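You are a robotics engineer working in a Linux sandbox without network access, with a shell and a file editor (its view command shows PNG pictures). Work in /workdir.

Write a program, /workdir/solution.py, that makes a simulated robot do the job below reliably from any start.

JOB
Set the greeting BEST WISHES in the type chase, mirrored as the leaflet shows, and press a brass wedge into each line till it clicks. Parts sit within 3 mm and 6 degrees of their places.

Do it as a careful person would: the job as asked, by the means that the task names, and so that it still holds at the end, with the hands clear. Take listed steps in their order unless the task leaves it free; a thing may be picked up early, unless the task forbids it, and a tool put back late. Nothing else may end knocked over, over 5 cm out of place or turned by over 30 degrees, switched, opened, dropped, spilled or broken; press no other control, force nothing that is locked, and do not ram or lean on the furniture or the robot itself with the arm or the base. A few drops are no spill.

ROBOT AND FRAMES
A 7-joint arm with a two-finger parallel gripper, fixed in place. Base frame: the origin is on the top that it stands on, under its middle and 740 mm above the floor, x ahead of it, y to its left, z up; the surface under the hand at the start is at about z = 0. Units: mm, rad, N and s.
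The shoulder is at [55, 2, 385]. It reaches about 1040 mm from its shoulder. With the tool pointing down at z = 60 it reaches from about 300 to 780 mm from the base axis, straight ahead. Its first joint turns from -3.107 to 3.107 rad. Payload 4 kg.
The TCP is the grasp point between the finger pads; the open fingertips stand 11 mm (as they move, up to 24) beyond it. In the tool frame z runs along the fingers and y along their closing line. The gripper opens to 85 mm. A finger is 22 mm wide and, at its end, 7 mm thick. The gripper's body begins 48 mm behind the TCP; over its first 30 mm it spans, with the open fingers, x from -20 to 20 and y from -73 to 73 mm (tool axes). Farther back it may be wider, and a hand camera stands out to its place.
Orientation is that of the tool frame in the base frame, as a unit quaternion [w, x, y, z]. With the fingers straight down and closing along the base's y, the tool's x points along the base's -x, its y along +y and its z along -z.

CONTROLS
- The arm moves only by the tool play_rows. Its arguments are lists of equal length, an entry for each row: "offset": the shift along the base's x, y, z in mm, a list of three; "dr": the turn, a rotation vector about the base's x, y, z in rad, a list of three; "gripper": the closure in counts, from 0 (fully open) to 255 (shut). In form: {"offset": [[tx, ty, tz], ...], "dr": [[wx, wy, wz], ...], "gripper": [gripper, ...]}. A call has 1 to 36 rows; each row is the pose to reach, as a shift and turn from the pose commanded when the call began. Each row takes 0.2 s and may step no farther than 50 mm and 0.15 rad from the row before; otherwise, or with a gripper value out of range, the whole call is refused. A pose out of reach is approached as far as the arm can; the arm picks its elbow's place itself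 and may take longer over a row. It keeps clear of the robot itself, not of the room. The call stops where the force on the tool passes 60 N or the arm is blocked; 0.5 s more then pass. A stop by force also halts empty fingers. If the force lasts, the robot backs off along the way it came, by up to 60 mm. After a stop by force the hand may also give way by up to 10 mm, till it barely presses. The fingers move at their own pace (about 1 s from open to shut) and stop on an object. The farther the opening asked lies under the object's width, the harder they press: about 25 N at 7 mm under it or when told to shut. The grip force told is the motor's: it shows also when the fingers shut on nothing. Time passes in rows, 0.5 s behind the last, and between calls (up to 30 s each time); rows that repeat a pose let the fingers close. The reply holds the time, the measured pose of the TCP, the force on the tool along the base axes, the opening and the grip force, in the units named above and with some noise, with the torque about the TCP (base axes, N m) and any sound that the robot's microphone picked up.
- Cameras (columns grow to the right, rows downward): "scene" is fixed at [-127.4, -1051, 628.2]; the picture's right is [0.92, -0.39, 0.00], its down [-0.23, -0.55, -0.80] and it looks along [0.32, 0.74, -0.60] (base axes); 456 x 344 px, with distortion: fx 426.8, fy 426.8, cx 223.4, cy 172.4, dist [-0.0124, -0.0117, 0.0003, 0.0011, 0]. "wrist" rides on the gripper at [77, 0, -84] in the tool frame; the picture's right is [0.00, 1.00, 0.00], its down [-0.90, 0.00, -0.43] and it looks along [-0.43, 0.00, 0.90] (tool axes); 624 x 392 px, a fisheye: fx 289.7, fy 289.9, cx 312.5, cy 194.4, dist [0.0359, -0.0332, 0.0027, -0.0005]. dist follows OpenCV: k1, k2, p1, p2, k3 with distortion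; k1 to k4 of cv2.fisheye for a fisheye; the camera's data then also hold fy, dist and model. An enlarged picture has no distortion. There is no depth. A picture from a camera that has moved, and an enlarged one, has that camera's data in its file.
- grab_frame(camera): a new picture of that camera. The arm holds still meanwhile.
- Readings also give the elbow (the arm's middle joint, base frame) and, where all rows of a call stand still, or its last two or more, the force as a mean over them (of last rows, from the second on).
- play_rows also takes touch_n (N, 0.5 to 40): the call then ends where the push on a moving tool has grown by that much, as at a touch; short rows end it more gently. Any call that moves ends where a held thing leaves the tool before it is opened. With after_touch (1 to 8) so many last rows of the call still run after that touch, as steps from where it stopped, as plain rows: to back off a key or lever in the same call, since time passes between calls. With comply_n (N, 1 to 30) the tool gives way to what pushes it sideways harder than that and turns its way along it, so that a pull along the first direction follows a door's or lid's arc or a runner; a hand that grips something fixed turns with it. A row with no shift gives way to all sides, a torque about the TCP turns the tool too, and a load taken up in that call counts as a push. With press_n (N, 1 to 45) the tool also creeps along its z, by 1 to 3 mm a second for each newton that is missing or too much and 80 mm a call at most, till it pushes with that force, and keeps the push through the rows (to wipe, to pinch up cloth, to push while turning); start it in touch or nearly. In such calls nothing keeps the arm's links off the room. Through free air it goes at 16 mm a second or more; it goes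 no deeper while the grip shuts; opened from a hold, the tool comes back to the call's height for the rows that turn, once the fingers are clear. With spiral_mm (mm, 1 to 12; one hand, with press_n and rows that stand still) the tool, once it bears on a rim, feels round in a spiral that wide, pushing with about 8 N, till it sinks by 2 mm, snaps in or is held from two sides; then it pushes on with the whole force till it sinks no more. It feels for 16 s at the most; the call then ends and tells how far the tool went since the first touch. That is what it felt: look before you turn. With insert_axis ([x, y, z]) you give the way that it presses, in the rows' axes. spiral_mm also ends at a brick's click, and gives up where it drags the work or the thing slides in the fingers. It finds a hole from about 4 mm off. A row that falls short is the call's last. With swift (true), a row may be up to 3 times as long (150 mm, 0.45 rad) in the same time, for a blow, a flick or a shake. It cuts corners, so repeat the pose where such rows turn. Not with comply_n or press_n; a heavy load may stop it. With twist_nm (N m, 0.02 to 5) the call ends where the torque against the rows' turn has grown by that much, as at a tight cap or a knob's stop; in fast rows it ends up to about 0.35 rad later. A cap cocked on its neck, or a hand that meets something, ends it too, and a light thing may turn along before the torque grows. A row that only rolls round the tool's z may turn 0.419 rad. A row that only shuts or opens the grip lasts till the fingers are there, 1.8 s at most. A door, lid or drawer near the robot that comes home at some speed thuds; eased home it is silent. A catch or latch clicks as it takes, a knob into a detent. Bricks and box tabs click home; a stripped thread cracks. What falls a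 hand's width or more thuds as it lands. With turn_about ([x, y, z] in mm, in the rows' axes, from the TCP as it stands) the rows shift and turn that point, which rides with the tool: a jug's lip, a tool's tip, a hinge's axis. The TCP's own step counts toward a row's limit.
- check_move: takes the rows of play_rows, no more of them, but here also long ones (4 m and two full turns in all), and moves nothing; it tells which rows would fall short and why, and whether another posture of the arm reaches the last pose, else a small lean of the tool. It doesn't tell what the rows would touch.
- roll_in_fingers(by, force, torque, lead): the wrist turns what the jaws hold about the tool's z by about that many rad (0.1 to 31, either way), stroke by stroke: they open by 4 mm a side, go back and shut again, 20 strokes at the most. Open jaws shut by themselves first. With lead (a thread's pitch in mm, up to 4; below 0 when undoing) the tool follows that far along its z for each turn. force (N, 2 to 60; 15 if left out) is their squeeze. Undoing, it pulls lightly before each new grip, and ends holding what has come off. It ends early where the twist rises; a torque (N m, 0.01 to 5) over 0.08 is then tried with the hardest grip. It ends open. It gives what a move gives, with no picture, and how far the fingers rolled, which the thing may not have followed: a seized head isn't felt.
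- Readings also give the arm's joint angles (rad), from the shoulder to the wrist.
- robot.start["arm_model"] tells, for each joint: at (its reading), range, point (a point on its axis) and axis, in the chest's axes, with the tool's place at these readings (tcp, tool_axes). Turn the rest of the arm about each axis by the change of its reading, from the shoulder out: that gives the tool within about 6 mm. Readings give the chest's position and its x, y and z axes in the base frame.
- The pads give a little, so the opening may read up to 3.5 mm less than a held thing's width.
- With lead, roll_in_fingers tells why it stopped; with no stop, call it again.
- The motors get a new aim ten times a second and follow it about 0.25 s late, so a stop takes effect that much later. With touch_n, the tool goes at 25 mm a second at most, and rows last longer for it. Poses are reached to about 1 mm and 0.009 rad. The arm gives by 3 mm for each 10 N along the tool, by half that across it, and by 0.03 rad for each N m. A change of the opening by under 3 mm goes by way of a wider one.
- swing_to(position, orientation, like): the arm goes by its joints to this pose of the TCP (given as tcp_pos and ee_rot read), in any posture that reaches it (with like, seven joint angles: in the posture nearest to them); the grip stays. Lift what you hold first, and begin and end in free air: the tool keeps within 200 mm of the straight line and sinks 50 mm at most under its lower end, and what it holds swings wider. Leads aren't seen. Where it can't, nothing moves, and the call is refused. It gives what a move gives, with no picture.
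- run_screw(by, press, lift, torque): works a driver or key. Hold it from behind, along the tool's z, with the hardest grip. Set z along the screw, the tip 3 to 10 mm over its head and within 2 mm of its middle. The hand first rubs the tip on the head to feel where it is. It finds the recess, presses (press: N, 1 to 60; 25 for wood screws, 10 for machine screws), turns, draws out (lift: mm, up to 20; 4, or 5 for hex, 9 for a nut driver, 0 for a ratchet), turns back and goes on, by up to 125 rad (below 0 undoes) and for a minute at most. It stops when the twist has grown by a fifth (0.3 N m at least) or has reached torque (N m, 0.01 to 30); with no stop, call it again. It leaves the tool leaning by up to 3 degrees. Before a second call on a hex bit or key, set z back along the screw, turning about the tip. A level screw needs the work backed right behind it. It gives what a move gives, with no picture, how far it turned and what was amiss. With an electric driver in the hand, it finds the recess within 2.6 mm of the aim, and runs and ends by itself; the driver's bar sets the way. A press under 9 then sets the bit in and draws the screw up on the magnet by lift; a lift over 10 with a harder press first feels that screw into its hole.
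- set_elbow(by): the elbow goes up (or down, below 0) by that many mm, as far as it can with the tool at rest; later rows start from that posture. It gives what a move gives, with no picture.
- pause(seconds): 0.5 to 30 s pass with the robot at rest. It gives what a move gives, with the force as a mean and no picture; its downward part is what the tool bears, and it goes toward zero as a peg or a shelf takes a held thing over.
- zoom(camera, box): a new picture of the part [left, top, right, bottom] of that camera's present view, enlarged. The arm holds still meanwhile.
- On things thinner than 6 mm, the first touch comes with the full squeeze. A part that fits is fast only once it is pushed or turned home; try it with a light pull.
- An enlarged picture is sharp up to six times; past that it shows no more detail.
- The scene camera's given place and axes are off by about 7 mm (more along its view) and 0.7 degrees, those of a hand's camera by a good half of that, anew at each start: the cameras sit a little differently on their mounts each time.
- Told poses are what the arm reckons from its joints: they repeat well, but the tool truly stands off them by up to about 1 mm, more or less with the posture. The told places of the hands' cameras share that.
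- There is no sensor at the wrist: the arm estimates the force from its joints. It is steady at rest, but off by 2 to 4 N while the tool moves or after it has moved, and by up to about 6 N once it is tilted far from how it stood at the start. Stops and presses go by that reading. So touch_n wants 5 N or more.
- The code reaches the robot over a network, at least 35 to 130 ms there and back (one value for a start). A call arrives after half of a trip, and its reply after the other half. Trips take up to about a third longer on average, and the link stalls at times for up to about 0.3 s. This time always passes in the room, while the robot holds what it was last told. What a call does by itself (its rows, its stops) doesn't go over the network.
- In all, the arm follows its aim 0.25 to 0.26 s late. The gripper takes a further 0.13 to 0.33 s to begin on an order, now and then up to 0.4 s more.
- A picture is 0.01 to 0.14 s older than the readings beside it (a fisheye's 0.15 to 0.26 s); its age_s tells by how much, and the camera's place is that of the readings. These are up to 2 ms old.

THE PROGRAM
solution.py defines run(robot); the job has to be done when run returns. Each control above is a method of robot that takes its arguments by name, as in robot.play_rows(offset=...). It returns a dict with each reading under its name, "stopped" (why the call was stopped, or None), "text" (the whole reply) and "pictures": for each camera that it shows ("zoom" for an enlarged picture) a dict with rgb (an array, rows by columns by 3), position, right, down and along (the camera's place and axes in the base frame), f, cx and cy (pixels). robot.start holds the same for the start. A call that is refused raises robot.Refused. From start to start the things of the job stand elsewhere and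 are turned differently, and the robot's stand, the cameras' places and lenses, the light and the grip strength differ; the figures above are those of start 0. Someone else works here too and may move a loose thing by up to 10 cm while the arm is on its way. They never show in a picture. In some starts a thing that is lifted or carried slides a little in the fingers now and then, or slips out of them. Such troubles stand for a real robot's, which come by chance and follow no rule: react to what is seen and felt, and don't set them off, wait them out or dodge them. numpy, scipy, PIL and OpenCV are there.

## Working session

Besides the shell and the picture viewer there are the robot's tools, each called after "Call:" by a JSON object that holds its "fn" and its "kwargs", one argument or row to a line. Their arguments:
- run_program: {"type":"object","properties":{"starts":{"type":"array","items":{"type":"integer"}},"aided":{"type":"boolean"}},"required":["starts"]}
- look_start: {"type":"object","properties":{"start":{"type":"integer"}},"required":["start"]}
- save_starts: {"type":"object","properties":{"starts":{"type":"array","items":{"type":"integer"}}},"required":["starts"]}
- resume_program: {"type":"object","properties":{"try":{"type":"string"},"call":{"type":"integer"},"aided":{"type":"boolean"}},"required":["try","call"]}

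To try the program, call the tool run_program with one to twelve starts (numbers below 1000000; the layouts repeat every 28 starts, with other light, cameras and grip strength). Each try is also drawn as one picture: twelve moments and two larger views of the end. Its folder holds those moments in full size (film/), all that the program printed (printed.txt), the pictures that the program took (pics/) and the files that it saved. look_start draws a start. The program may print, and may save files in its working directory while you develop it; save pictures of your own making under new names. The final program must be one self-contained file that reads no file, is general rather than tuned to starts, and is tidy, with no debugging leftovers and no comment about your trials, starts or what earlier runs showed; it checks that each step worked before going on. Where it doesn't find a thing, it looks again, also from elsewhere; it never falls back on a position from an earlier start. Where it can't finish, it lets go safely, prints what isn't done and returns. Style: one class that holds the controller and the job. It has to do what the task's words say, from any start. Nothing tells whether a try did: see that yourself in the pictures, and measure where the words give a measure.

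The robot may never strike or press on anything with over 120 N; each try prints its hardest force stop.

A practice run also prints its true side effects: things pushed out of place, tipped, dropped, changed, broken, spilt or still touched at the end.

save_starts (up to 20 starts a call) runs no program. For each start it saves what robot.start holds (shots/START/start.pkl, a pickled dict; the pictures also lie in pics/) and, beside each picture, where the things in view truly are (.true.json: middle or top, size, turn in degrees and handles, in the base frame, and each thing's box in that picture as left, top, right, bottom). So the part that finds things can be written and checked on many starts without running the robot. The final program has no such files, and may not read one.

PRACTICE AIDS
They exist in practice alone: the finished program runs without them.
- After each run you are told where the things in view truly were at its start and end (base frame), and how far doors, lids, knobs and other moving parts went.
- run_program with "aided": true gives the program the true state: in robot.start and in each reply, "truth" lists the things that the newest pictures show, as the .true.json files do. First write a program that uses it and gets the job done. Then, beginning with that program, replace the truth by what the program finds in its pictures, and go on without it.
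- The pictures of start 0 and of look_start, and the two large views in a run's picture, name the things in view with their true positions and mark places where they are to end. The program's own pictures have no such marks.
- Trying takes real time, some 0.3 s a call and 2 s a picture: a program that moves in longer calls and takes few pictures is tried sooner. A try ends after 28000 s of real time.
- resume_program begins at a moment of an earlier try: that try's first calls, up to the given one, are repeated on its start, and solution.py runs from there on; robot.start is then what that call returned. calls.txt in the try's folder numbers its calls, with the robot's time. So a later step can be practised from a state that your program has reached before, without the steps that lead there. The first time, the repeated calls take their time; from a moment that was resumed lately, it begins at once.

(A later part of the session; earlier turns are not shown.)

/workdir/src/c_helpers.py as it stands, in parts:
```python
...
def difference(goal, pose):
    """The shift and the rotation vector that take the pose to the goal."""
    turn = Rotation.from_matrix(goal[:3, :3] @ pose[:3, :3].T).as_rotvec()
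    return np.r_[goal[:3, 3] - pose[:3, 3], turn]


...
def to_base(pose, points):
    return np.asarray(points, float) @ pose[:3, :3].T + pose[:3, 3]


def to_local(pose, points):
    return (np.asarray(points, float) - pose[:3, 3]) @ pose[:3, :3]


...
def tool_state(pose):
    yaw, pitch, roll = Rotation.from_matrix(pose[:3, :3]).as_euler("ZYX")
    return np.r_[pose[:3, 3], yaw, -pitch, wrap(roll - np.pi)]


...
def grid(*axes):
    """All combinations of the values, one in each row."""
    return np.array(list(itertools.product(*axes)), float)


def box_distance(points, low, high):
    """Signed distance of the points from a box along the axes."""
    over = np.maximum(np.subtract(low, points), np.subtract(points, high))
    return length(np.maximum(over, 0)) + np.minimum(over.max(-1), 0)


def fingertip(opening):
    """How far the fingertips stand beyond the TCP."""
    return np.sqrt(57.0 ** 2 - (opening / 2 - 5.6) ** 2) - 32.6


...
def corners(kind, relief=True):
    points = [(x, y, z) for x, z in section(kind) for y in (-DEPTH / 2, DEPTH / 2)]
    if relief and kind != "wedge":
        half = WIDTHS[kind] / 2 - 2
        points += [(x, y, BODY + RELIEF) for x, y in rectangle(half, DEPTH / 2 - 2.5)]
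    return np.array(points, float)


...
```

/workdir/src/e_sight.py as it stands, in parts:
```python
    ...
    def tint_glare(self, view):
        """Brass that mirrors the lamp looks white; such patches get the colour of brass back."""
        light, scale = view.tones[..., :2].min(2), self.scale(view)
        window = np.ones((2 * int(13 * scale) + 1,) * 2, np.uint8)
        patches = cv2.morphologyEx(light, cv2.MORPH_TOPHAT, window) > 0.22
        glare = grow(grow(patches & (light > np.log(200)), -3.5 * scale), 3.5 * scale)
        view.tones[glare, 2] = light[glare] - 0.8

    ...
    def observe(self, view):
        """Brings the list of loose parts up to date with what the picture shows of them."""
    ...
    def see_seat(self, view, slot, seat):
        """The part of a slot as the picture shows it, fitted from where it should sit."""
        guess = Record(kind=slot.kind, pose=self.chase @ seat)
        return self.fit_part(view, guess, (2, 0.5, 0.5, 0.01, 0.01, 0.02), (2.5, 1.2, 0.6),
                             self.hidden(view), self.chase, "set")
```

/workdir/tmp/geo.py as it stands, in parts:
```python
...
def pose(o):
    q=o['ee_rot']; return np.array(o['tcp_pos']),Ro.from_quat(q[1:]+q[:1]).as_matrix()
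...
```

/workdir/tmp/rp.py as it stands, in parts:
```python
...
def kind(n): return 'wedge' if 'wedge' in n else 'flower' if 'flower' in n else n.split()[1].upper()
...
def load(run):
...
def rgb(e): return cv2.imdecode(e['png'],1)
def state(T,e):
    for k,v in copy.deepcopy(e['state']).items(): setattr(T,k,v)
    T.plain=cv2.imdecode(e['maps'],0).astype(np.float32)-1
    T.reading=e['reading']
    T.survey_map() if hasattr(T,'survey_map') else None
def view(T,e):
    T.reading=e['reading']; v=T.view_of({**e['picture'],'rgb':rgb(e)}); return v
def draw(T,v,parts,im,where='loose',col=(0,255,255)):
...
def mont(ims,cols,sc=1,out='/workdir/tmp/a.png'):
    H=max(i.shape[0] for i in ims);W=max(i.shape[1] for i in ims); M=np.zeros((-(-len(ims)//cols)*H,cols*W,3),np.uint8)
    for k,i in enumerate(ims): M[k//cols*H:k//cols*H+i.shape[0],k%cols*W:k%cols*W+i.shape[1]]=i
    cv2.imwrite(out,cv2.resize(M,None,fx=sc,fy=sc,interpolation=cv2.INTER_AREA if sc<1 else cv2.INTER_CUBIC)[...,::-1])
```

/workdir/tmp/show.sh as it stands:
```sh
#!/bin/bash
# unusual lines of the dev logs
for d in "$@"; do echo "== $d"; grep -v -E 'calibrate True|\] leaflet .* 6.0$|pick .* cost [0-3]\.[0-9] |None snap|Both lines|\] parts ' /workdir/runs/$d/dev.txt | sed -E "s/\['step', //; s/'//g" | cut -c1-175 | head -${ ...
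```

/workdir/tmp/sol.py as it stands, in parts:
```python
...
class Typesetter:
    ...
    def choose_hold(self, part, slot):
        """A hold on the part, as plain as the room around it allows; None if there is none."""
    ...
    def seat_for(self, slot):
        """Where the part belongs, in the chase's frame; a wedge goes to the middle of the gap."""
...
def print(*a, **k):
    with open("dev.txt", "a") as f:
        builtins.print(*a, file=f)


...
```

Call:
{"fn": "run_program", "kwargs": {
  "starts": [31,63,37,44,49,53]
}}

```text
start 31: the program ran to its end; ended at 558 s after 458 calls; force stops 0; side effects: none; picture: runs/017_start31/film.png
truly, at the start (base frame, mm): type chase middle [305.0, -484.0, 10.0], turned 177.0 degrees; flower block middle [333.0, -377.0, 12.0], turned 45.0 degrees; letter b block middle [526.0, -727.0, 12.0], turned -84.0 degrees; letter e block middle [540.0, -237.0, 12.0], turned -113.0 degrees; letter s block middle [123.0, -574.0, 12.0], turned 94.0 degrees; letter t block middle [337.0, -248.0, 16.0], turned 124.0 degrees; flower block middle [385.0, -382.0, 12.0], turned 133.0 degrees; letter w block middle [451.0, -123.0, 12.0], turned 133.0 degrees; letter i block middle [128.0, -410.0, 12.0], turned 146.0 degrees; letter s block middle [377.0, -603.0, 16.0], turned 11.0 degrees; letter h block middle [417.0, -224.0, 16.0], turned -166.0 degrees; letter e block middle [89.0, -514.0, 12.0], turned 166.0 degrees; letter s block middle [443.0, -443.0, 12.0], turned 134.0 degrees; brass wedge middle [311.0, -101.0, 11.0], turned 90.0 degrees; brass wedge middle [349.0, -680.0, 15.0], turned -57.0 degrees; letter r block middle [298.0, -638.0, 16.0], turned -82.0 degrees
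truly, at the end (base frame, mm): type chase middle [305.0, -484.0, 10.0], turned 177.0 degrees; flower block middle [342.0, -508.0, 22.0], turned -3.0 degrees; letter b block middle [269.0, -504.0, 22.0], turned 177.0 degrees; letter e block middle [330.0, -463.0, 22.0], turned 177.0 degrees; letter s block middle [304.0, -506.0, 22.0], turned 177.0 degrees; letter t block middle [322.0, -507.0, 22.0], turned 177.0 degrees; flower block middle [249.0, -503.0, 22.0], turned 177.0 degrees; letter w block middle [256.0, -458.0, 22.0], turned 177.0 degrees; letter i block middle [277.0, -460.0, 22.0], turned 177.0 degrees; letter s block middle [347.0, -463.0, 22.0], turned 177.0 degrees; letter h block middle [310.0, -462.0, 22.0], turned 177.0 degrees; letter e block middle [287.0, -505.0, 22.0], turned 177.0 degrees; letter s block middle [291.0, -460.0, 22.0], turned 177.0 degrees; brass wedge middle [360.0, -509.0, 21.0], turned 176.0 degrees; brass wedge middle [363.0, -465.0, 21.0], turned -4.0 degrees; letter r block middle [296.0, -638.0, 16.0], turned -82.0 degrees
END setbacks 0 open 0

start 63: the program ran to its end; ended at 489 s after 404 calls; force stops 0; side effects: none; picture: runs/017_start63/film.png
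truly, at the start (base frame, mm): type chase middle [99.0, -446.0, 10.0], turned 18.0 degrees; flower block middle [374.0, -194.0, 16.0], turned -63.0 degrees; letter b block middle [450.0, -707.0, 12.0], turned 137.0 degrees; letter e block middle [319.0, -380.0, 12.0], turned -32.0 degrees; letter s block middle [118.0, -663.0, 12.0], turned 89.0 degrees; letter t block middle [298.0, -119.0, 12.0], turned 1.0 degrees; flower block middle [354.0, -535.0, 12.0], turned 24.0 degrees; letter w block middle [240.0, -492.0, 12.0], turned -167.0 degrees; letter i block middle [298.0, -603.0, 16.0], turned 1.0 degrees; letter s block middle [180.0, -661.0, 16.0], turned -71.0 degrees; letter h block middle [398.0, -71.0, 12.0], turned 72.0 degrees; letter e block middle [281.0, -543.0, 12.0], turned -48.0 degrees; letter s block middle [331.0, -440.0, 12.0], turned -63.0 degrees; brass wedge middle [325.0, -490.0, 11.0], turned -86.0 degrees; brass wedge middle [366.0, -677.0, 15.0], turned 170.0 degrees; greeting leaflet middle [542.0, -460.0, 133.0], turned -90.0 degrees
truly, at the end (base frame, mm): type chase middle [99.0, -446.0, 10.0], turned 18.0 degrees; flower block middle [144.0, -408.0, 22.0], turned -162.0 degrees; letter b block middle [125.0, -414.0, 22.0], turned 18.0 degrees; letter e block middle [84.0, -475.0, 22.0], turned 18.0 degrees; letter s block middle [68.0, -481.0, 22.0], turned 18.0 degrees; letter t block middle [75.0, -431.0, 22.0], turned 18.0 degrees; flower block middle [56.0, -437.0, 22.0], turned -162.0 degrees; letter w block middle [154.0, -452.0, 22.0], turned 18.0 degrees; letter i block middle [134.0, -459.0, 22.0], turned -162.0 degrees; letter s block middle [121.0, -463.0, 22.0], turned 18.0 degrees; letter h block middle [103.0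, -469.0, 22.0], turned 18.0 degrees; letter e block middle [108.0, -420.0, 22.0], turned 18.0 degrees; letter s block middle [92.0, -425.0, 22.0], turned 18.0 degrees; brass wedge middle [38.0, -443.0, 21.0], turned -162.0 degrees; brass wedge middle [52.0, -485.0, 21.0], turned 18.0 degrees; letter r block middle [248.0, -638.0, 16.0], turned -82.0 degrees
END setbacks 0 open 0

start 37: the program ran to its end; ended at 551 s after 449 calls; force stops 0; side effects: none; picture: runs/017_start37/film.png
truly, at the start (base frame, mm): type chase middle [380.0, -100.0, 10.0], turned -133.0 degrees; flower block middle [225.0, 247.0, 12.0], turned 60.0 degrees; letter b block middle [476.0, 57.0, 12.0], turned 149.0 degrees; letter e block middle [420.0, 324.0, 12.0], turned -137.0 degrees; letter s block middle [470.0, -374.0, 12.0], turned 70.0 degrees; letter t block middle [450.0, 356.0, 12.0], turned 125.0 degrees; flower block middle [706.0, -89.0, 16.0], turned -96.0 degrees; letter w block middle [339.0, 82.0, 16.0], turned -37.0 degrees; letter i block middle [593.0, -411.0, 12.0], turned 33.0 degrees; letter s block middle [835.0, -34.0, 12.0], turned 137.0 degrees; letter h block middle [437.0, 187.0, 16.0], turned 43.0 degrees; letter e block middle [531.0, 71.0, 12.0], turned -35.0 degrees; letter s block middle [556.0, -14.0, 12.0], turned 86.0 degrees; brass wedge middle [244.0, -45.0, 11.0], turned 91.0 degrees; brass wedge middle [495.0, -309.0, 11.0], turned -70.0 degrees; greeting leaflet middle [659.0, 166.0, 133.0], turned -41.0 degrees
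truly, at the end (base frame, mm): type chase middle [380.0, -100.0, 10.0], turned -133.0 degrees; flower block middle [360.0, -155.0, 22.0], turned 47.0 degrees; letter b block middle [373.0, -141.0, 22.0], turned -133.0 degrees; letter e block middle [380.0, -67.0, 22.0], turned -133.0 degrees; letter s block middle [353.0, -96.0, 22.0], turned -133.0 degrees; letter t block middle [410.0, -102.0, 22.0], turned -133.0 degrees; flower block middle [423.0, -86.0, 22.0], turned 47.0 degrees; letter w block middle [330.0, -121.0, 22.0], turned -133.0 degrees; letter i block middle [344.0, -106.0, 22.0], turned -133.0 degrees; letter s block middle [391.0, -55.0, 22.0], turned -133.0 degrees; letter h block middle [367.0, -82.0, 22.0], turned -133.0 degrees; letter e block middle [386.0, -128.0, 22.0], turned -133.0 degrees; letter s block middle [397.0, -115.0, 22.0], turned -133.0 degrees; brass wedge middle [402.0, -43.0, 21.0], turned 47.0 degrees; brass wedge middle [435.0, -73.0, 21.0], turned 47.0 degrees; letter r block middle [591.0, -170.0, 16.0], turned -37.0 degrees
END setbacks 1 open 1

start 44: the program ran to its end; ended at 515 s after 418 calls; force stops 0; side effects: none; picture: runs/017_start44/film.png
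truly, at the start (base frame, mm): type chase middle [614.0, 243.0, 10.0], turned -134.0 degrees; flower block middle [563.0, 425.0, 12.0], turned 119.0 degrees; letter b block middle [563.0, 332.0, 12.0], turned -74.0 degrees; letter e block middle [750.0, 334.0, 16.0], turned 145.0 degrees; letter s block middle [588.0, 98.0, 12.0], turned 97.0 degrees; letter t block middle [794.0, 547.0, 12.0], turned -36.0 degrees; flower block middle [508.0, 157.0, 12.0], turned -166.0 degrees; letter w block middle [737.0, 191.0, 12.0], turned 115.0 degrees; letter i block middle [408.0, 35.0, 16.0], turned 26.0 degrees; letter s block middle [474.0, 128.0, 12.0], turned 55.0 degrees; letter h block middle [803.0, 259.0, 16.0], turned 71.0 degrees; letter e block middle [340.0, 89.0, 16.0], turned -158.0 degrees; letter s block middle [437.0, 261.0, 12.0], turned -159.0 degrees; brass wedge middle [477.0, 215.0, 11.0], turned 166.0 degrees; brass wedge middle [246.0, 271.0, 11.0], turned 68.0 degrees; cream type tray middle [412.0, 41.0, 6.0], turned -134.0 degrees
truly, at the end (base frame, mm): type chase middle [614.0, 243.0, 10.0], turned -134.0 degrees; flower block middle [593.0, 188.0, 22.0], turned -134.0 degrees; letter b block middle [607.0, 202.0, 22.0], turned -134.0 degrees; letter e block middle [615.0, 276.0, 22.0], turned -134.0 degrees; letter s block middle [588.0, 247.0, 22.0], turned -134.0 degrees; letter t block middle [643.0, 241.0, 22.0], turned -134.0 degrees; flower block middle [658.0, 255.0, 22.0], turned -134.0 degrees; letter w block middle [564.0, 222.0, 22.0], turned -134.0 degrees; letter i block middle [578.0, 237.0, 22.0], turned 46.0 degrees; letter s block middle [627.0, 287.0, 22.0], turned -133.0 degrees; letter h block middle [601.0,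 261.0, 22.0], turned -134.0 degrees; letter e block middle [619.0, 215.0, 22.0], turned -134.0 degrees; letter s block middle [631.0, 227.0, 22.0], turned -134.0 degrees; brass wedge middle [670.0, 268.0, 21.0], turned -133.0 degrees; brass wedge middle [638.0, 299.0, 21.0], turned 46.0 degrees; letter r block middle [420.0, 92.0, 16.0], turned -126.0 degrees
END setbacks 0 open 0

start 49: the program ran to its end; ended at 517 s after 426 calls; force stops 0; side effects: none; picture: runs/017_start49/film.png
truly, at the start (base frame, mm): type chase middle [308.0, -460.0, 10.0], turned -90.0 degrees; flower block middle [222.0, -381.0, 12.0], turned 124.0 degrees; letter b block middle [86.0, -531.0, 12.0], turned -58.0 degrees; letter e block middle [506.0, -212.0, 12.0], turned -68.0 degrees; letter s block middle [396.0, -400.0, 12.0], turned 64.0 degrees; letter t block middle [177.0, -436.0, 12.0], turned 72.0 degrees; flower block middle [478.0, -754.0, 12.0], turned -116.0 degrees; letter w block middle [424.0, -544.0, 12.0], turned 148.0 degrees; letter i block middle [418.0, -459.0, 12.0], turned -85.0 degrees; letter s block middle [164.0, -523.0, 12.0], turned 112.0 degrees; letter h block middle [393.0, -314.0, 16.0], turned -161.0 degrees; letter e block middle [333.0, -567.0, 12.0], turned 82.0 degrees; letter s block middle [325.0, -321.0, 16.0], turned -39.0 degrees; brass wedge middle [506.0, -142.0, 11.0], turned -18.0 degrees; brass wedge middle [372.0, -779.0, 15.0], turned -154.0 degrees
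truly, at the end (base frame, mm): type chase middle [308.0, -460.0, 10.0], turned -90.0 degrees; flower block middle [331.0, -514.0, 22.0], turned 90.0 degrees; letter b block middle [331.0, -495.0, 22.0], turned -90.0 degrees; letter e block middle [286.0, -436.0, 22.0], turned -90.0 degrees; letter s block middle [285.0, -419.0, 22.0], turned -90.0 degrees; letter t block middle [330.0, -441.0, 22.0], turned -90.0 degrees; flower block middle [331.0, -421.0, 22.0], turned -90.0 degrees; letter w block middle [286.0, -510.0, 22.0], turned -90.0 degrees; letter i block middle [286.0, -489.0, 22.0], turned 90.0 degrees; letter s block middle [330.0, -460.0, 22.0], turned -90.0 degrees; letter h block middle [286.0, -456.0, 22.0], turned -90.0 degrees; letter e block middle [330.0, -476.0, 22.0], turned -90.0 degrees; letter s block middle [286.0, -475.0, 22.0], turned -90.0 degrees; brass wedge middle [331.0, -403.0, 21.0], turned -90.0 degrees; brass wedge middle [286.0, -403.0, 21.0], turned -90.0 degrees; cream type tray middle [326.0, -249.0, 6.0], turned -91.0 degrees
END setbacks 0 open 0

start 53: the program ran to its end; ended at 743 s after 535 calls; force stops 0; side effects: none; picture: runs/017_start53/film.png
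truly, at the start (base frame, mm): type chase middle [307.0, -451.0, 10.0], turned -82.0 degrees; flower block middle [346.0, -208.0, 16.0], turned 31.0 degrees; letter b block middle [342.0, -669.0, 16.0], turned 120.0 degrees; letter e block middle [155.0, -421.0, 12.0], turned -17.0 degrees; letter s block middle [451.0, -433.0, 12.0], turned 109.0 degrees; letter t block middle [347.0, -81.0, 12.0], turned 167.0 degrees; flower block middle [108.0, -722.0, 12.0], turned -82.0 degrees; letter w block middle [541.0, -203.0, 12.0], turned -58.0 degrees; letter i block middle [410.0, -413.0, 12.0], turned -165.0 degrees; letter s block middle [262.0, -687.0, 16.0], turned 102.0 degrees; letter h block middle [580.0, -140.0, 12.0], turned -58.0 degrees; letter e block middle [142.0, -780.0, 12.0], turned -125.0 degrees; letter s block middle [133.0, -312.0, 12.0], turned -87.0 degrees; brass wedge middle [390.0, -256.0, 15.0], turned -44.0 degrees; brass wedge middle [536.0, -706.0, 11.0], turned 68.0 degrees; cream type tray middle [318.0, -243.0, 6.0], turned -90.0 degrees
truly, at the end (base frame, mm): type chase middle [307.0, -451.0, 10.0], turned -82.0 degrees; flower block middle [336.0, -501.0, 22.0], turned -82.0 degrees; letter b block middle [334.0, -482.0, 22.0], turned -82.0 degrees; letter e block middle [331.0, -464.0, 22.0], turned -82.0 degrees; letter s block middle [328.0, -447.0, 22.0], turned -82.0 degrees; letter t block middle [326.0, -429.0, 22.0], turned -82.0 degrees; flower block middle [323.0, -409.0, 22.0], turned -82.0 degrees; letter w block middle [291.0, -503.0, 22.0], turned -82.0 degrees; letter i block middle [288.0, -483.0, 22.0], turned 98.0 degrees; letter s block middle [279.0, -413.0, 22.0], turned -82.0 degrees; letter h block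 middle [284.0, -450.0, 22.0], turned -82.0 degrees; letter e block middle [281.0, -430.0, 22.0], turned -82.0 degrees; letter s block middle [286.0, -469.0, 22.0], turned -82.0 degrees; brass wedge middle [321.0, -391.0, 21.0], turned -82.0 degrees; brass wedge middle [277.0, -397.0, 21.0], turned 98.0 degrees; cream type tray middle [318.0, -243.0, 6.0], turned -90.0 degrees
END setbacks 5 open 0
```

```bash
cd /workdir; N=40 tmp/show.sh 017_start31 017_start63 017_start37 017_start44 017_start49 017_start53 | grep -v -E "put_down (flower|wedge|[A-Z])$" | cut -c1-150
```

```text
== 017_start31
[94s #78] drag B [526.9, -727.7, -0.2] yaw -84.6 tilt 0.2 pull [-70.7, -70.7, 0.0] tool [-120.0, 10.0, 48.0]
[118s #87] pick B [470.2, -788.0, -0.1] yaw -76.9 tilt 0.2 score 0.82 cost 5.1 open 40 tool [-77.0, 40.0, 0.0]
[124s #88]   hold True [2.0, -0.4, -1.9] [-0.1, 5.4, 0.1] w 24.2
[267s #111]   seat S [-0.1, -0.0, -0.4] [0.1, 0.1, -0.3] 0.76 0.74
[294s #115]   seat wedge [-2.4, 0.0, 1.3] [-0.0, 0.1, -0.6] 0.97 0.99
[404s #133] pick E [540.2, -236.3, -0.1] yaw -113.8 tilt 0.3 score 0.74 cost 5.2 open 40 tool [66.0, -20.0, -0.0]
[410s #134]   hold True [-1.3, -0.4, 2.6] [-0.1, 15.4, 0.0] w 24.2
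[425s #136] unwind [0.278, 0.941, 0.269, 2.168, -1.091, -0.391, 3.054]
[444s #136] unwound [-1.353, 0.297, 0.033, 1.604, -0.009, 1.237, 0.012] [141.4, -414.0, 375.7]
[517s #146] pick wedge [347.6, -680.2, 3.8] yaw -58.2 tilt 0.4 score 0.79 cost 4.2 open 40 tool [-58.0, 10.0, -0.0]
[554s #153]   seat wedge [-0.6, 0.1, 1.5] [-0.2, -2.1, -0.2] 0.84 0.97
[558s #154]   seat S [-0.1, 0.1, -0.3] [0.3, 0.0, 0.0] 0.76 0.73
[558s #154]   seat S [-0.2, -0.4, 0.1] [-0.2, 0.1, 1.0] 0.77 0.72
[558s #154] END setbacks 0 open 0 cpu 34
== 017_start63
[103s #70] pick B [449.8, -707.7, -0.1] yaw 136.5 tilt 0.1 score 0.74 cost 8.4 open 38 tool [-134.0, 0.0, 16.0]
[108s #71]   hold True [0.8, 0.0, -2.1] [0.1, -2.0, -0.0] w 19.1
[247s #93]   seat flower [-1.1, -0.4, 0.3] [-0.1, 0.2, 0.2] 0.68 0.91
[278s #98]   seat wedge [-2.4, -0.1, 1.2] [0.1, 0.7, -0.1] 0.95 0.99
[294s #101]   hold True [1.6, -0.1, -1.4] [-0.0, 0.3, 0.1] w 24.1
[323s #105]   hold True [-2.1, -0.1, 0.0] [-0.1, 0.9, 0.0] w 24.1
[444s #124] pick wedge [366.1, -676.5, 3.9] yaw -10.0 tilt 0.1 score 0.8 cost 4.8 open 30 tool [-100.0, 10.0, 0.0]
[486s #131]   seat wedge [-2.5, 0.0, 1.2] [0.0, 0.6, 0.1] 0.94 1.0
[489s #132]   seat S [-0.1, 0.4, -0.3] [0.3, 0.1, -0.5] 0.76 0.74
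[489s #132] END setbacks 0 open 0 cpu 32
== 017_start37
[193s #91]   hold True [2.0, -0.2, 0.5] [-0.0, 0.4, 0.1] w 24.1
[232s #97]   seat S [0.2, 0.4, -0.3] [0.1, -0.0, 0.0] 0.77 0.62
[233s #98]   seat S [0.3, 0.6, -0.3] [0.2, -0.1, -0.5] 0.78 0.65
[386s #120] pick E [420.1, 323.3, -0.1] yaw -137.2 tilt 0.1 score 0.78 cost 4.2 open 34 tool [133.0, -0.0, -0.0]
[433s #128] pick S [835.0, -34.2, -0.0] yaw 136.8 tilt 0.2 score 0.77 cost 6.2 open 35 tool [57.0, 50.0, -0.0]
[438s #129]   hold True [1.4, -0.2, -1.8] [-0.1, -0.6, 0.3] w 16.0
[464s #132] unwind [-0.403, 0.963, -0.464, 1.614, -2.55, -0.712, 2.265]
[481s #132] unwound [-0.449, 0.298, 0.007, 1.6, -0.003, 1.243, 0.005] [439.7, -183.0, 376.1]
[498s #136]   seat S [0.2, 0.4, 0.0] [0.0, -0.0, 2.0] 0.77 0.65
[498s #136]   seat H [0.4, 0.3, -0.2] [-0.0, -0.2, -0.3] 0.78 0.67
[498s #136]   seat E [0.3, -0.2, 0.1] [0.1, -0.0, -0.2] 0.76 0.69
[498s #136]   seat S [0.1, 0.4, -0.2] [0.1, -0.0, -0.2] 0.81 0.63
[506s #137] pick wedge [244.5, -45.7, -0.1] yaw -87.5 tilt 0.3 score 0.65 cost 5.2 open 40 tool [92.0, 30.0, 0.0]
[517s #140]   hold True [-0.0, 0.0, -1.1] [0.0, -9.0, -0.0] w 24.1
[546s #144]   seat wedge [-0.2, -0.2, 1.4] [0.1, -2.4, -0.1] 0.94 0.96
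[549s #145]   seat S [0.2, 0.5, -0.3] [0.2, -0.1, -0.6] 0.77 0.62
[549s #145]   seat flower [-0.2, -0.2, -0.0] [0.3, 0.1, -0.4] 0.76 0.74
[549s #145]   seat wedge [-0.0, 0.5, -0.6] [-0.1, -1.0, 0.0] 0.77 0.02
[549s #145]   seat W [0.1, 0.1, -0.2] [-0.2, 0.1, -0.3] 0.7 0.77
[549s #145]   seat I [-0.0, 0.3, 0.2] [-0.2, -0.1, -0.8] 0.74 0.75
[549s #145]   seat S [0.2, 0.2, -0.1] [-0.3, -0.1, 1.2] 0.75 0.61
[549s #145]   seat H [0.4, 0.2, -0.1] [-0.2, -0.2, -0.0] 0.8 0.63
[549s #145]   seat E [0.3, -0.4, 0.3] [-0.1, 0.1, -0.1] 0.79 0.64
[549s #145]   seat S [0.1, 0.2, -0.1] [-0.1, 0.1, 0.1] 0.82 0.6
[549s #145]   seat wedge [-0.2, -0.6, -0.5] [0.1, -0.7, 0.0] 0.8 0.02
[551s #146]   seat S [0.2, 0.6, -0.4] [0.2, 0.0, -0.3] 0.77 0.65
[551s #146]   seat S [0.2, 0.2, -0.1] [-0.3, -0.1, 1.8] 0.77 0.62
[551s #146]   seat S [0.1, 0.1, -0.1] [-0.1, 0.2, 0.3] 0.81 0.63
Setback: the S is not in its place
Not done: the S in line 2 is not in its place
[551s #146] END setbacks 1 open 1 cpu 30
== 017_start44
[102s #60]   hold True [0.7, 0.8, 3.9] [-0.0, 1.5, 0.0] w 24.0
[165s #70] pick T [796.6, 546.8, -0.1] yaw -36.0 tilt 0.1 score 0.78 cost 5.3 open 36 tool [54.0, 50.0, 0.0]
[175s #73]   hold True [-0.0, -0.0, 0.6] [0.0, 5.5, -0.0] w 20.4
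[238s #82]   seat S [0.4, -0.2, -0.3] [0.1, -0.2, 0.4] 0.75 0.76
[262s #86]   seat wedge [-1.7, -0.1, 1.2] [-0.0, -0.2, 0.1] 0.99 0.99
[300s #93]   hold True [-0.3, 0.7, 3.0] [-0.1, 2.0, 0.0] w 24.0
[310s #94]   seat I [-1.2, -0.0, 0.4] [-0.0, -0.2, -0.0] 0.82 0.87
[346s #99] pick H [803.5, 258.9, 3.9] yaw 70.6 tilt 0.1 score 0.8 cost 7.0 open 38 tool [-19.0, 20.0, -0.0]
[377s #105]   hold True [-1.1, 0.7, -2.1] [0.0, 0.5, -0.0] w 24.0
[390s #107] pick E [750.9, 333.2, 3.8] yaw 144.5 tilt 0.2 score 0.81 cost 4.8 open 34 tool [55.0, 20.0, -0.0]
[438s #115] pick S [474.7, 127.4, -0.2] yaw 55.0 tilt 0.2 score 0.74 cost 6.4 open 40 tool [55.0, -10.0, 0.0]
[475s #121]   ! None pop F [-0.4, 0.0, -0.9] at [630.2, 288.0, 44.1] w 30.0  set_part, let_go, set_opening]
[511s #127]   seat wedge [-2.0, -0.1, 1.6] [-0.1, -0.4, 0.4] 0.96 0.99
[515s #128]   seat S [0.3, 0.1, -0.3] [0.4, 0.0, -0.2] 0.74 0.76
[515s #128]   seat wedge [-0.2, 0.7, -0.4] [-0.1, -0.7, 0.6] 0.81 0.36
[515s #128]   seat S [0.5, -0.2, -0.2] [-0.2, -0.1, -0.5] 0.75 0.73
[515s #128]   seat S [-0.0, 0.3, 0.1] [-0.2, 0.2, 0.5] 0.81 0.7
[515s #128]   seat wedge [-0.1, -0.5, -0.5] [0.1, -0.8, 0.1] 0.81 0.02
[515s #128] END setbacks 0 open 0 cpu 28
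== 017_start49
[203s #92] pick flower [478.4, -752.7, -0.2] yaw 63.9 tilt 0.1 score 0.81 cost 8.9 open 29 tool [-16.0, 50.0, -0.0]
[235s #96] unwind [-1.485, 1.047, -0.246, 1.276, -2.862, -0.852, 1.435]
[254s #96] unwound [-1.295, 0.298, 0.073, 1.6, -0.026, 1.244, 0.028] [155.2, -410.8, 376.2]
[463s #129]   seat S [0.2, -0.3, 0.0] [0.2, 0.1, -0.1] 0.81 0.64
[473s #130] pick wedge [372.2, -778.1, 4.1] yaw -154.5 tilt 0.2 score 0.94 cost 8.4 open 37 tool [-84.0, 30.0, -0.0]
[478s #131]   hold True [-2.2, -0.3, 3.3] [-0.1, 1.8, 0.1] w 14.1
[481s #133]   hold True [1.5, 0.1, -2.4] [-0.0, -2.8, 0.1] w 14.1
[516s #138]   seat S [-0.2, -0.3, 0.1] [-0.3, 0.1, 0.5] 0.75 0.73
[516s #138] END setbacks 0 open 0 cpu 29
== 017_start53
[89s #68]   seat flower [1.1, -0.5, 0.4] [0.1, 0.4, -0.2] 0.69 0.9
[94s #69] pick B [343.4, -668.8, 3.8] yaw 120.2 tilt 0.1 score 0.81 cost 4.2 open 40 tool [-60.0, 10.0, 0.0]
[280s #98] pick W [541.4, -202.2, 0.1] yaw -58.0 tilt 0.1 score 0.83 cost 4.8 open 40 tool [-58.0, 30.0, 0.0]
[407s #118] pick E [142.8, -780.9, 0.0] yaw -125.0 tilt 0.2 score 0.85 cost 4.9 open 40 tool [-125.0, 30.0, 0.0]
[476s #129]   chase False [0.0, 0.0, 0.0] [-0.0, -0.0, 0.0]
[509s #133] drag wedge [537.3, -706.8, -0.1] yaw 68.6 tilt 0.4 pull [-56.6, -56.6, 0.0] tool [-120.0, 10.0, 36.0]
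Setback: the wedge is not where it was
[557s #147] drag wedge [525.6, -705.0, 6.8] yaw 158.9 tilt 90.0 pull [-40.0, -69.3, 0.0] tool [-110.0, 20.0, 48.0]
[587s #154] pick wedge [485.8, -771.2, 7.0] yaw 9.1 tilt 90.2 score 0.81 cost 28.6 open 45 tool [-82.0, 40.0, 0.0]
Setback: the fingers did not get hold of the wedge
[604s #155] pick wedge [489.3, -776.2, 7.8] yaw -149.9 tilt 91.7 score 0.72 cost 26.8 open 46 tool [-93.0, 50.0, 2.0]
Setback: the fingers did not get hold of the wedge
[630s #156] pick wedge [488.5, -777.5, 7.8] yaw -130.3 tilt 91.9 score 0.74 cost 26.3 open 43 tool [-84.0, 40.0, 2.0]
[635s #156]   ! stopped in row 1: the held thing left the tool; the commanded pose is now the measured one None F [-1.0, 0.5, -1.0] at [487.4, -783.1,
Setback: the fingers did not get hold of the wedge
[648s #157] pick wedge [493.7, -778.3, 6.9] yaw -77.6 tilt 90.1 score 0.72 cost 26.8 open 46 tool [-75.0, 50.0, -0.0]
Setback: the fingers did not get hold of the wedge
[668s #158] pick wedge [495.1, -781.6, 7.0] yaw -77.6 tilt 90.0 score 0.82 cost 25.8 open 40 tool [-79.0, 40.0, 0.0]
[674s #159]   hold True [-6.4, -0.3, 1.4] [0.0, 4.7, -0.0] w 23.9
[679s #161]   hold True [-3.5, -0.1, 3.1] [0.0, -10.1, 0.0] w 23.9
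[695s #162] pick wedge [205.3, -531.3, 6.8] yaw -0.7 tilt 90.1 score 0.8 cost 6.8 open 40 tool [-120.0, -30.0, 0.0]
[742s #170] END setbacks 5 open 0 cpu 53
```

```bash
cd /workdir && grep -E "snap|pop|press" runs/017_start44/dev.txt | cut -c1-150; grep -c snap runs/017_*/dev.txt; sed -n '/pick S \[474/,$p' runs/017_start44/dev.txt | head -8 | cut -c1-150; cd tmp; cat > t18.py <<'E'
from rp import *
ims=[]
T,L=load('017_start44')
for i in (119,120,121,127):
    e=L[i]; state(T,e); print(i,e['by'][-3:],R_(to_local(T.chase,e['reading']['tcp_pos']))); ims.append(rgb(e))
T,L=load('017_start37')
for i in (144,145): ims.append(rgb(L[i]))
mont(ims,3,0.7)
E
python3 t18.py
```

```text
[260s #85]   ! None snap F [0.5, 0.8, 3.9] at [675.6, 273.1, 44.8] w 24.0  ['step', 'set_part', 'push_home', 'glide']
[475s #121]   ! None pop F [-0.4, 0.0, -0.9] at [630.2, 288.0, 44.1] w 30.0  ['step', 'set_part', 'let_go', 'set_opening']
[508s #126]   ! None snap F [0.1, -1.6, 3.3] at [642.5, 303.3, 44.4] w 24.0  ['step', 'set_part', 'push_home', 'glide']
runs/017_start31/dev.txt:2
runs/017_start37/dev.txt:2
runs/017_start44/dev.txt:2
runs/017_start49/dev.txt:2
runs/017_start53/dev.txt:2
runs/017_start63/dev.txt:2
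[438s #115] pick S [474.7, 127.4, -0.2] yaw 55.0 tilt 0.2 score 0.74 cost 6.4 open 40 tool [55.0, -10.0, 0.0]
[444s #115] put_down S
[453s #119] pick S [459.2, 200.5, -0.0] yaw 60.4 tilt 0.5 score 0.8 cost 0.7 open 40 tool [60.0, -0.0, 0.0]
[475s #121]   ! None pop F [-0.4, 0.0, -0.9] at [630.2, 288.0, 44.1] w 30.0  ['step', 'set_part', 'let_go', 'set_opening']
[491s #124] pick wedge [246.2, 271.7, -0.3] yaw 68.1 tilt 0.0 score 0.87 cost 0.7 open 40 tool [68.0, -0.0, 0.0]
[508s #126]   ! None snap F [0.1, -1.6, 3.3] at [642.5, 303.3, 44.4] w 24.0  ['step', 'set_part', 'push_home', 'glide']
[511s #127]   seat wedge [-2.0, -0.1, 1.6] [-0.1, -0.4, 0.4] 0.96 0.99
[515s #128]   seat S [0.3, 0.1, -0.3] [0.4, 0.0, -0.2] 0.74 0.76
119 ['attempt', 'step', 'set_part'] [-49.4, -22.6, 81.0]
120 ['set_part', 'see_hold', 'see_hold'] [-50.3, -22.5, 81.4]
121 ['attempt', 'step', 'set_part'] [-44.5, -20.9, 85.7]
127 ['attempt', 'withdraw', 'look'] [55.5, -1.2, 179.6]
```

View /workdir/tmp/a.png

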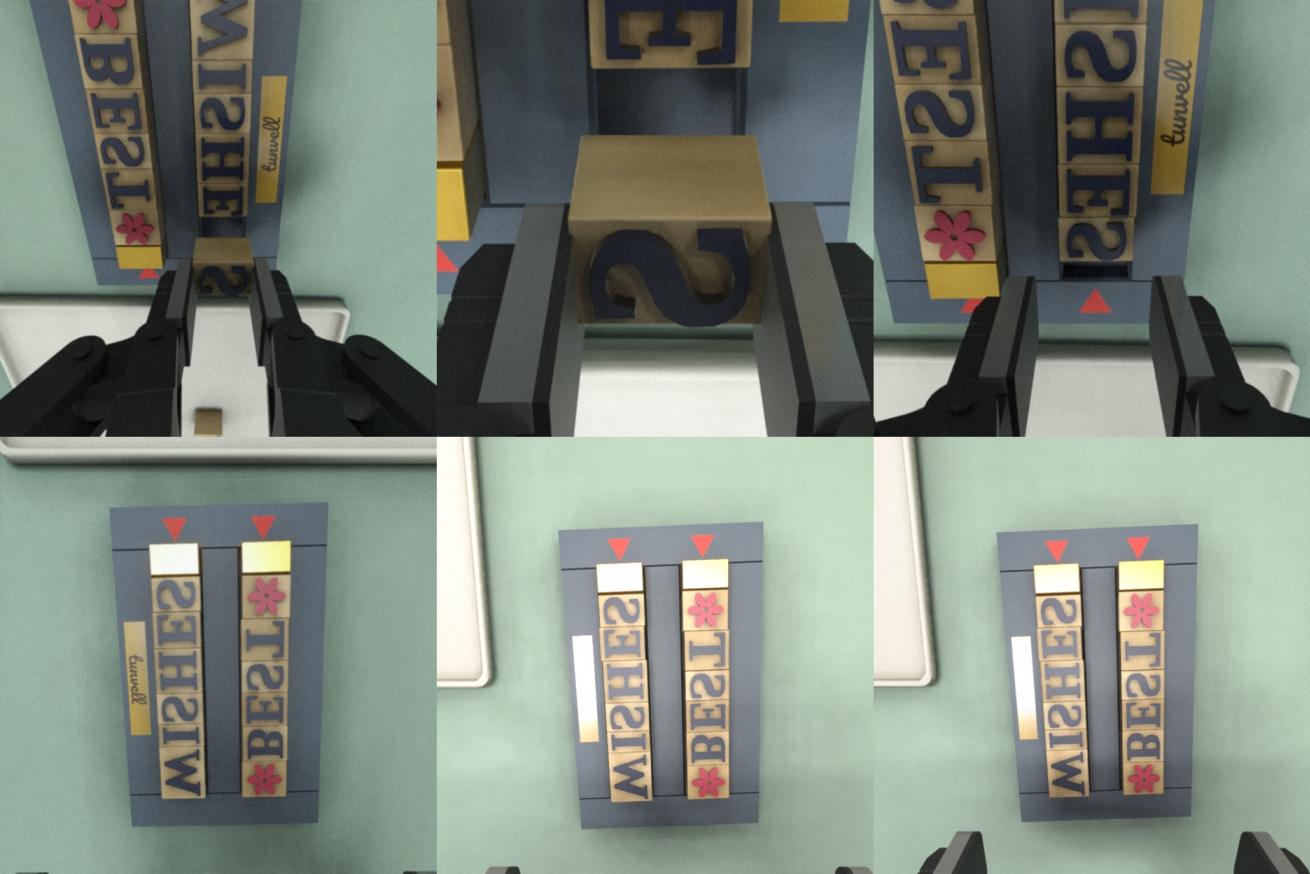

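```bash
cd /workdir/tmp; cat > t19.py <<'E'
from rp import *
T,L=load('017_start53'); ims=[]
i=[k for k,e in enumerate(L) if 'survey' in e['by']][0]
cv2.imwrite('/workdir/tmp/b.png',cv2.resize(rgb(L[i]),None,fx=1.7,fy=1.7,interpolation=cv2.INTER_CUBIC)[...,::-1])
for i in (132,146,153,154,155,156,157,158):
    e=L[i]; state(T,L[i+1]); near=[p for p in T.parts if p.kind in('wedge',None)]
    state(T,e); v=view(T,e)
    if not T.held: T.observe(v); near=[p for p in T.parts if p.kind in('wedge',None)]
    ims.append(draw(T,v,near,rgb(e)))
mont(ims,4,0.55)
E
python3 t19.py && echo ok
```

```text
ok
```

View /workdir/tmp/b.png

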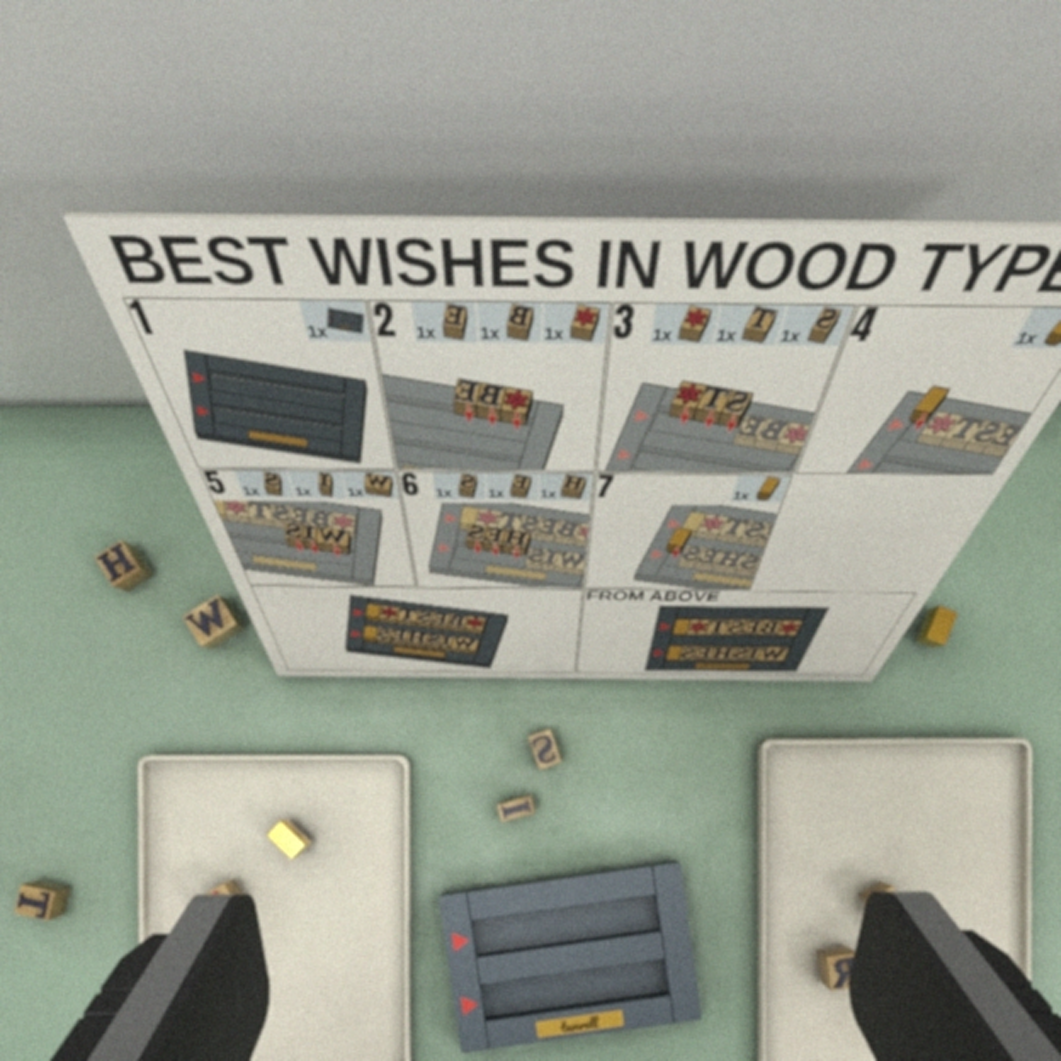

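View /workdir/tmp/a.png

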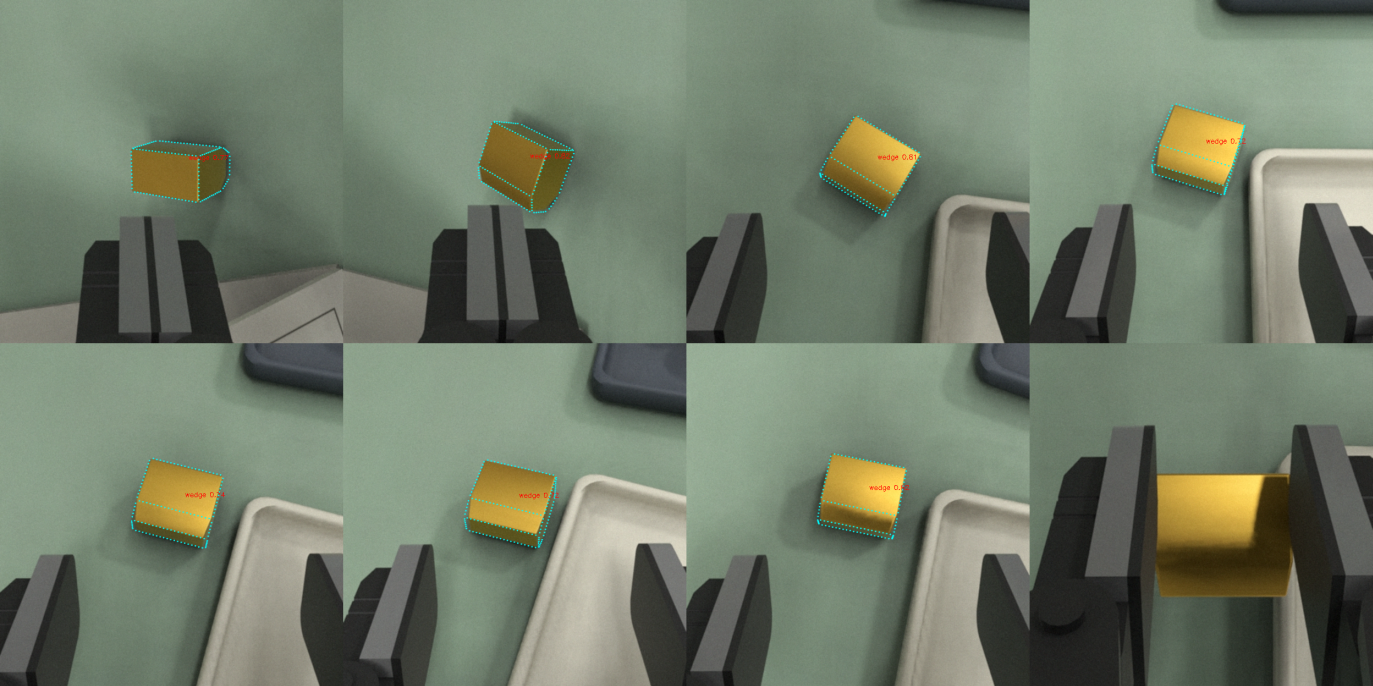

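```bash
cd /workdir/tmp; cat > t20.py <<'E'
from rp import *
T,L=load('017_start53')
for i in (153,154,155,156,157):
    e=L[i]; state(T,e); v=view(T,e); T.observe(v); p=[p for p in T.parts if p.kind=='wedge'][0]
    h=T.choose_hold(p,T.slots[13])
    pads=to_local(h.grip,grid(np.arange(-10,11,2),(0,),fingertip(h.width)-np.arange(1,30,2)))
    c=corners('wedge',False); area=4*(box_distance(pads,c.min(0),c.max(0))<0).sum()
    tips=to_base(h.pose,grid((-11,11),(-12,12),(fingertip(24),)))
    print(i,round(h.cost,1),area,'tips z',R_(tips[:,2]),'middle in tool',R_(to_base(h.grip,(0,0,10.5))),R_(np.degrees(tool_state(h.pose)[3:])),R_(np.degrees(difference(h.pose@h.grip,p.pose)[3:]),0))
E
python3 t20.py; awk '$2>585 && $2<640' ../runs/017_start53/calls.txt | wc -l; for r in 37 44; do python3 - <<E
import sys; sys.path.insert(0,'/workdir/tmp')
from rp import *
T,L=load('017_start$r'); e=L[-1]; state(T,e)
for tint in (0,1):
    v=view(T,e)
    if tint: T.tint_glare(v)
    print([(s.kind[0],round(T.see_seat(v,s,T.seat_for(s)).score,2)) for s in T.slots])
E
done
```

```text
153 28.6 124 tips z [3.0, 3.0, 17.2, 17.1] middle in tool [-6.4, 0.0, 22.7] [-82.0, 40.1, 0.3] [-0.0, 0.0, 32.0]
154 26.8 120 tips z [3.8, 3.2, 20.8, 20.2] middle in tool [-7.9, 0.1, 21.5] [-93.1, 50.4, 2.3] [-0.0, 0.0, 16.0]
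155 25.6 120 tips z [3.8, 3.2, 20.7, 20.0] middle in tool [-8.0, 0.1, 21.4] [-92.9, 50.0, 2.5] [0.0, -0.0, 0.0]
156 26.0 120 tips z [2.9, 2.9, 19.7, 19.7] middle in tool [-7.8, -0.0, 21.6] [-83.4, 50.0, -0.1] [0.0, -0.0, 8.0]
157 25.2 120 tips z [3.0, 3.0, 19.9, 19.9] middle in tool [-7.8, 0.0, 21.6] [-79.4, 50.0, 0.0] [0.0, -0.0, -0.0]
28
[('f', 0.75), ('B', 0.67), ('E', 0.68), ('S', 0.57), ('T', 0.67), ('f', 0.69), ('w', 0.21), ('W', 0.66), ('I', 0.64), ('S', 0.54), ('H', 0.57), ('E', 0.57), ('S', 0.56), ('w', 0.02)]
[('f', 0.75), ('B', 0.67), ('E', 0.68), ('S', 0.57), ('T', 0.62), ('f', 0.69), ('w', 0.87), ('W', 0.66), ('I', 0.64), ('S', 0.54), ('H', 0.57), ('E', 0.57), ('S', 0.56), ('w', 0.85)]
[('f', 0.73), ('B', 0.68), ('E', 0.71), ('S', 0.65), ('T', 0.75), ('f', 0.74), ('w', 0.32), ('W', 0.68), ('I', 0.72), ('S', 0.64), ('H', 0.69), ('E', 0.68), ('S', 0.63), ('w', 0.02)]
[('f', 0.73), ('B', 0.68), ('E', 0.71), ('S', 0.65), ('T', 0.75), ('f', 0.74), ('w', 0.91), ('W', 0.68), ('I', 0.72), ('S', 0.64), ('H', 0.69), ('E', 0.68), ('S', 0.63), ('w', 0.83)]
```

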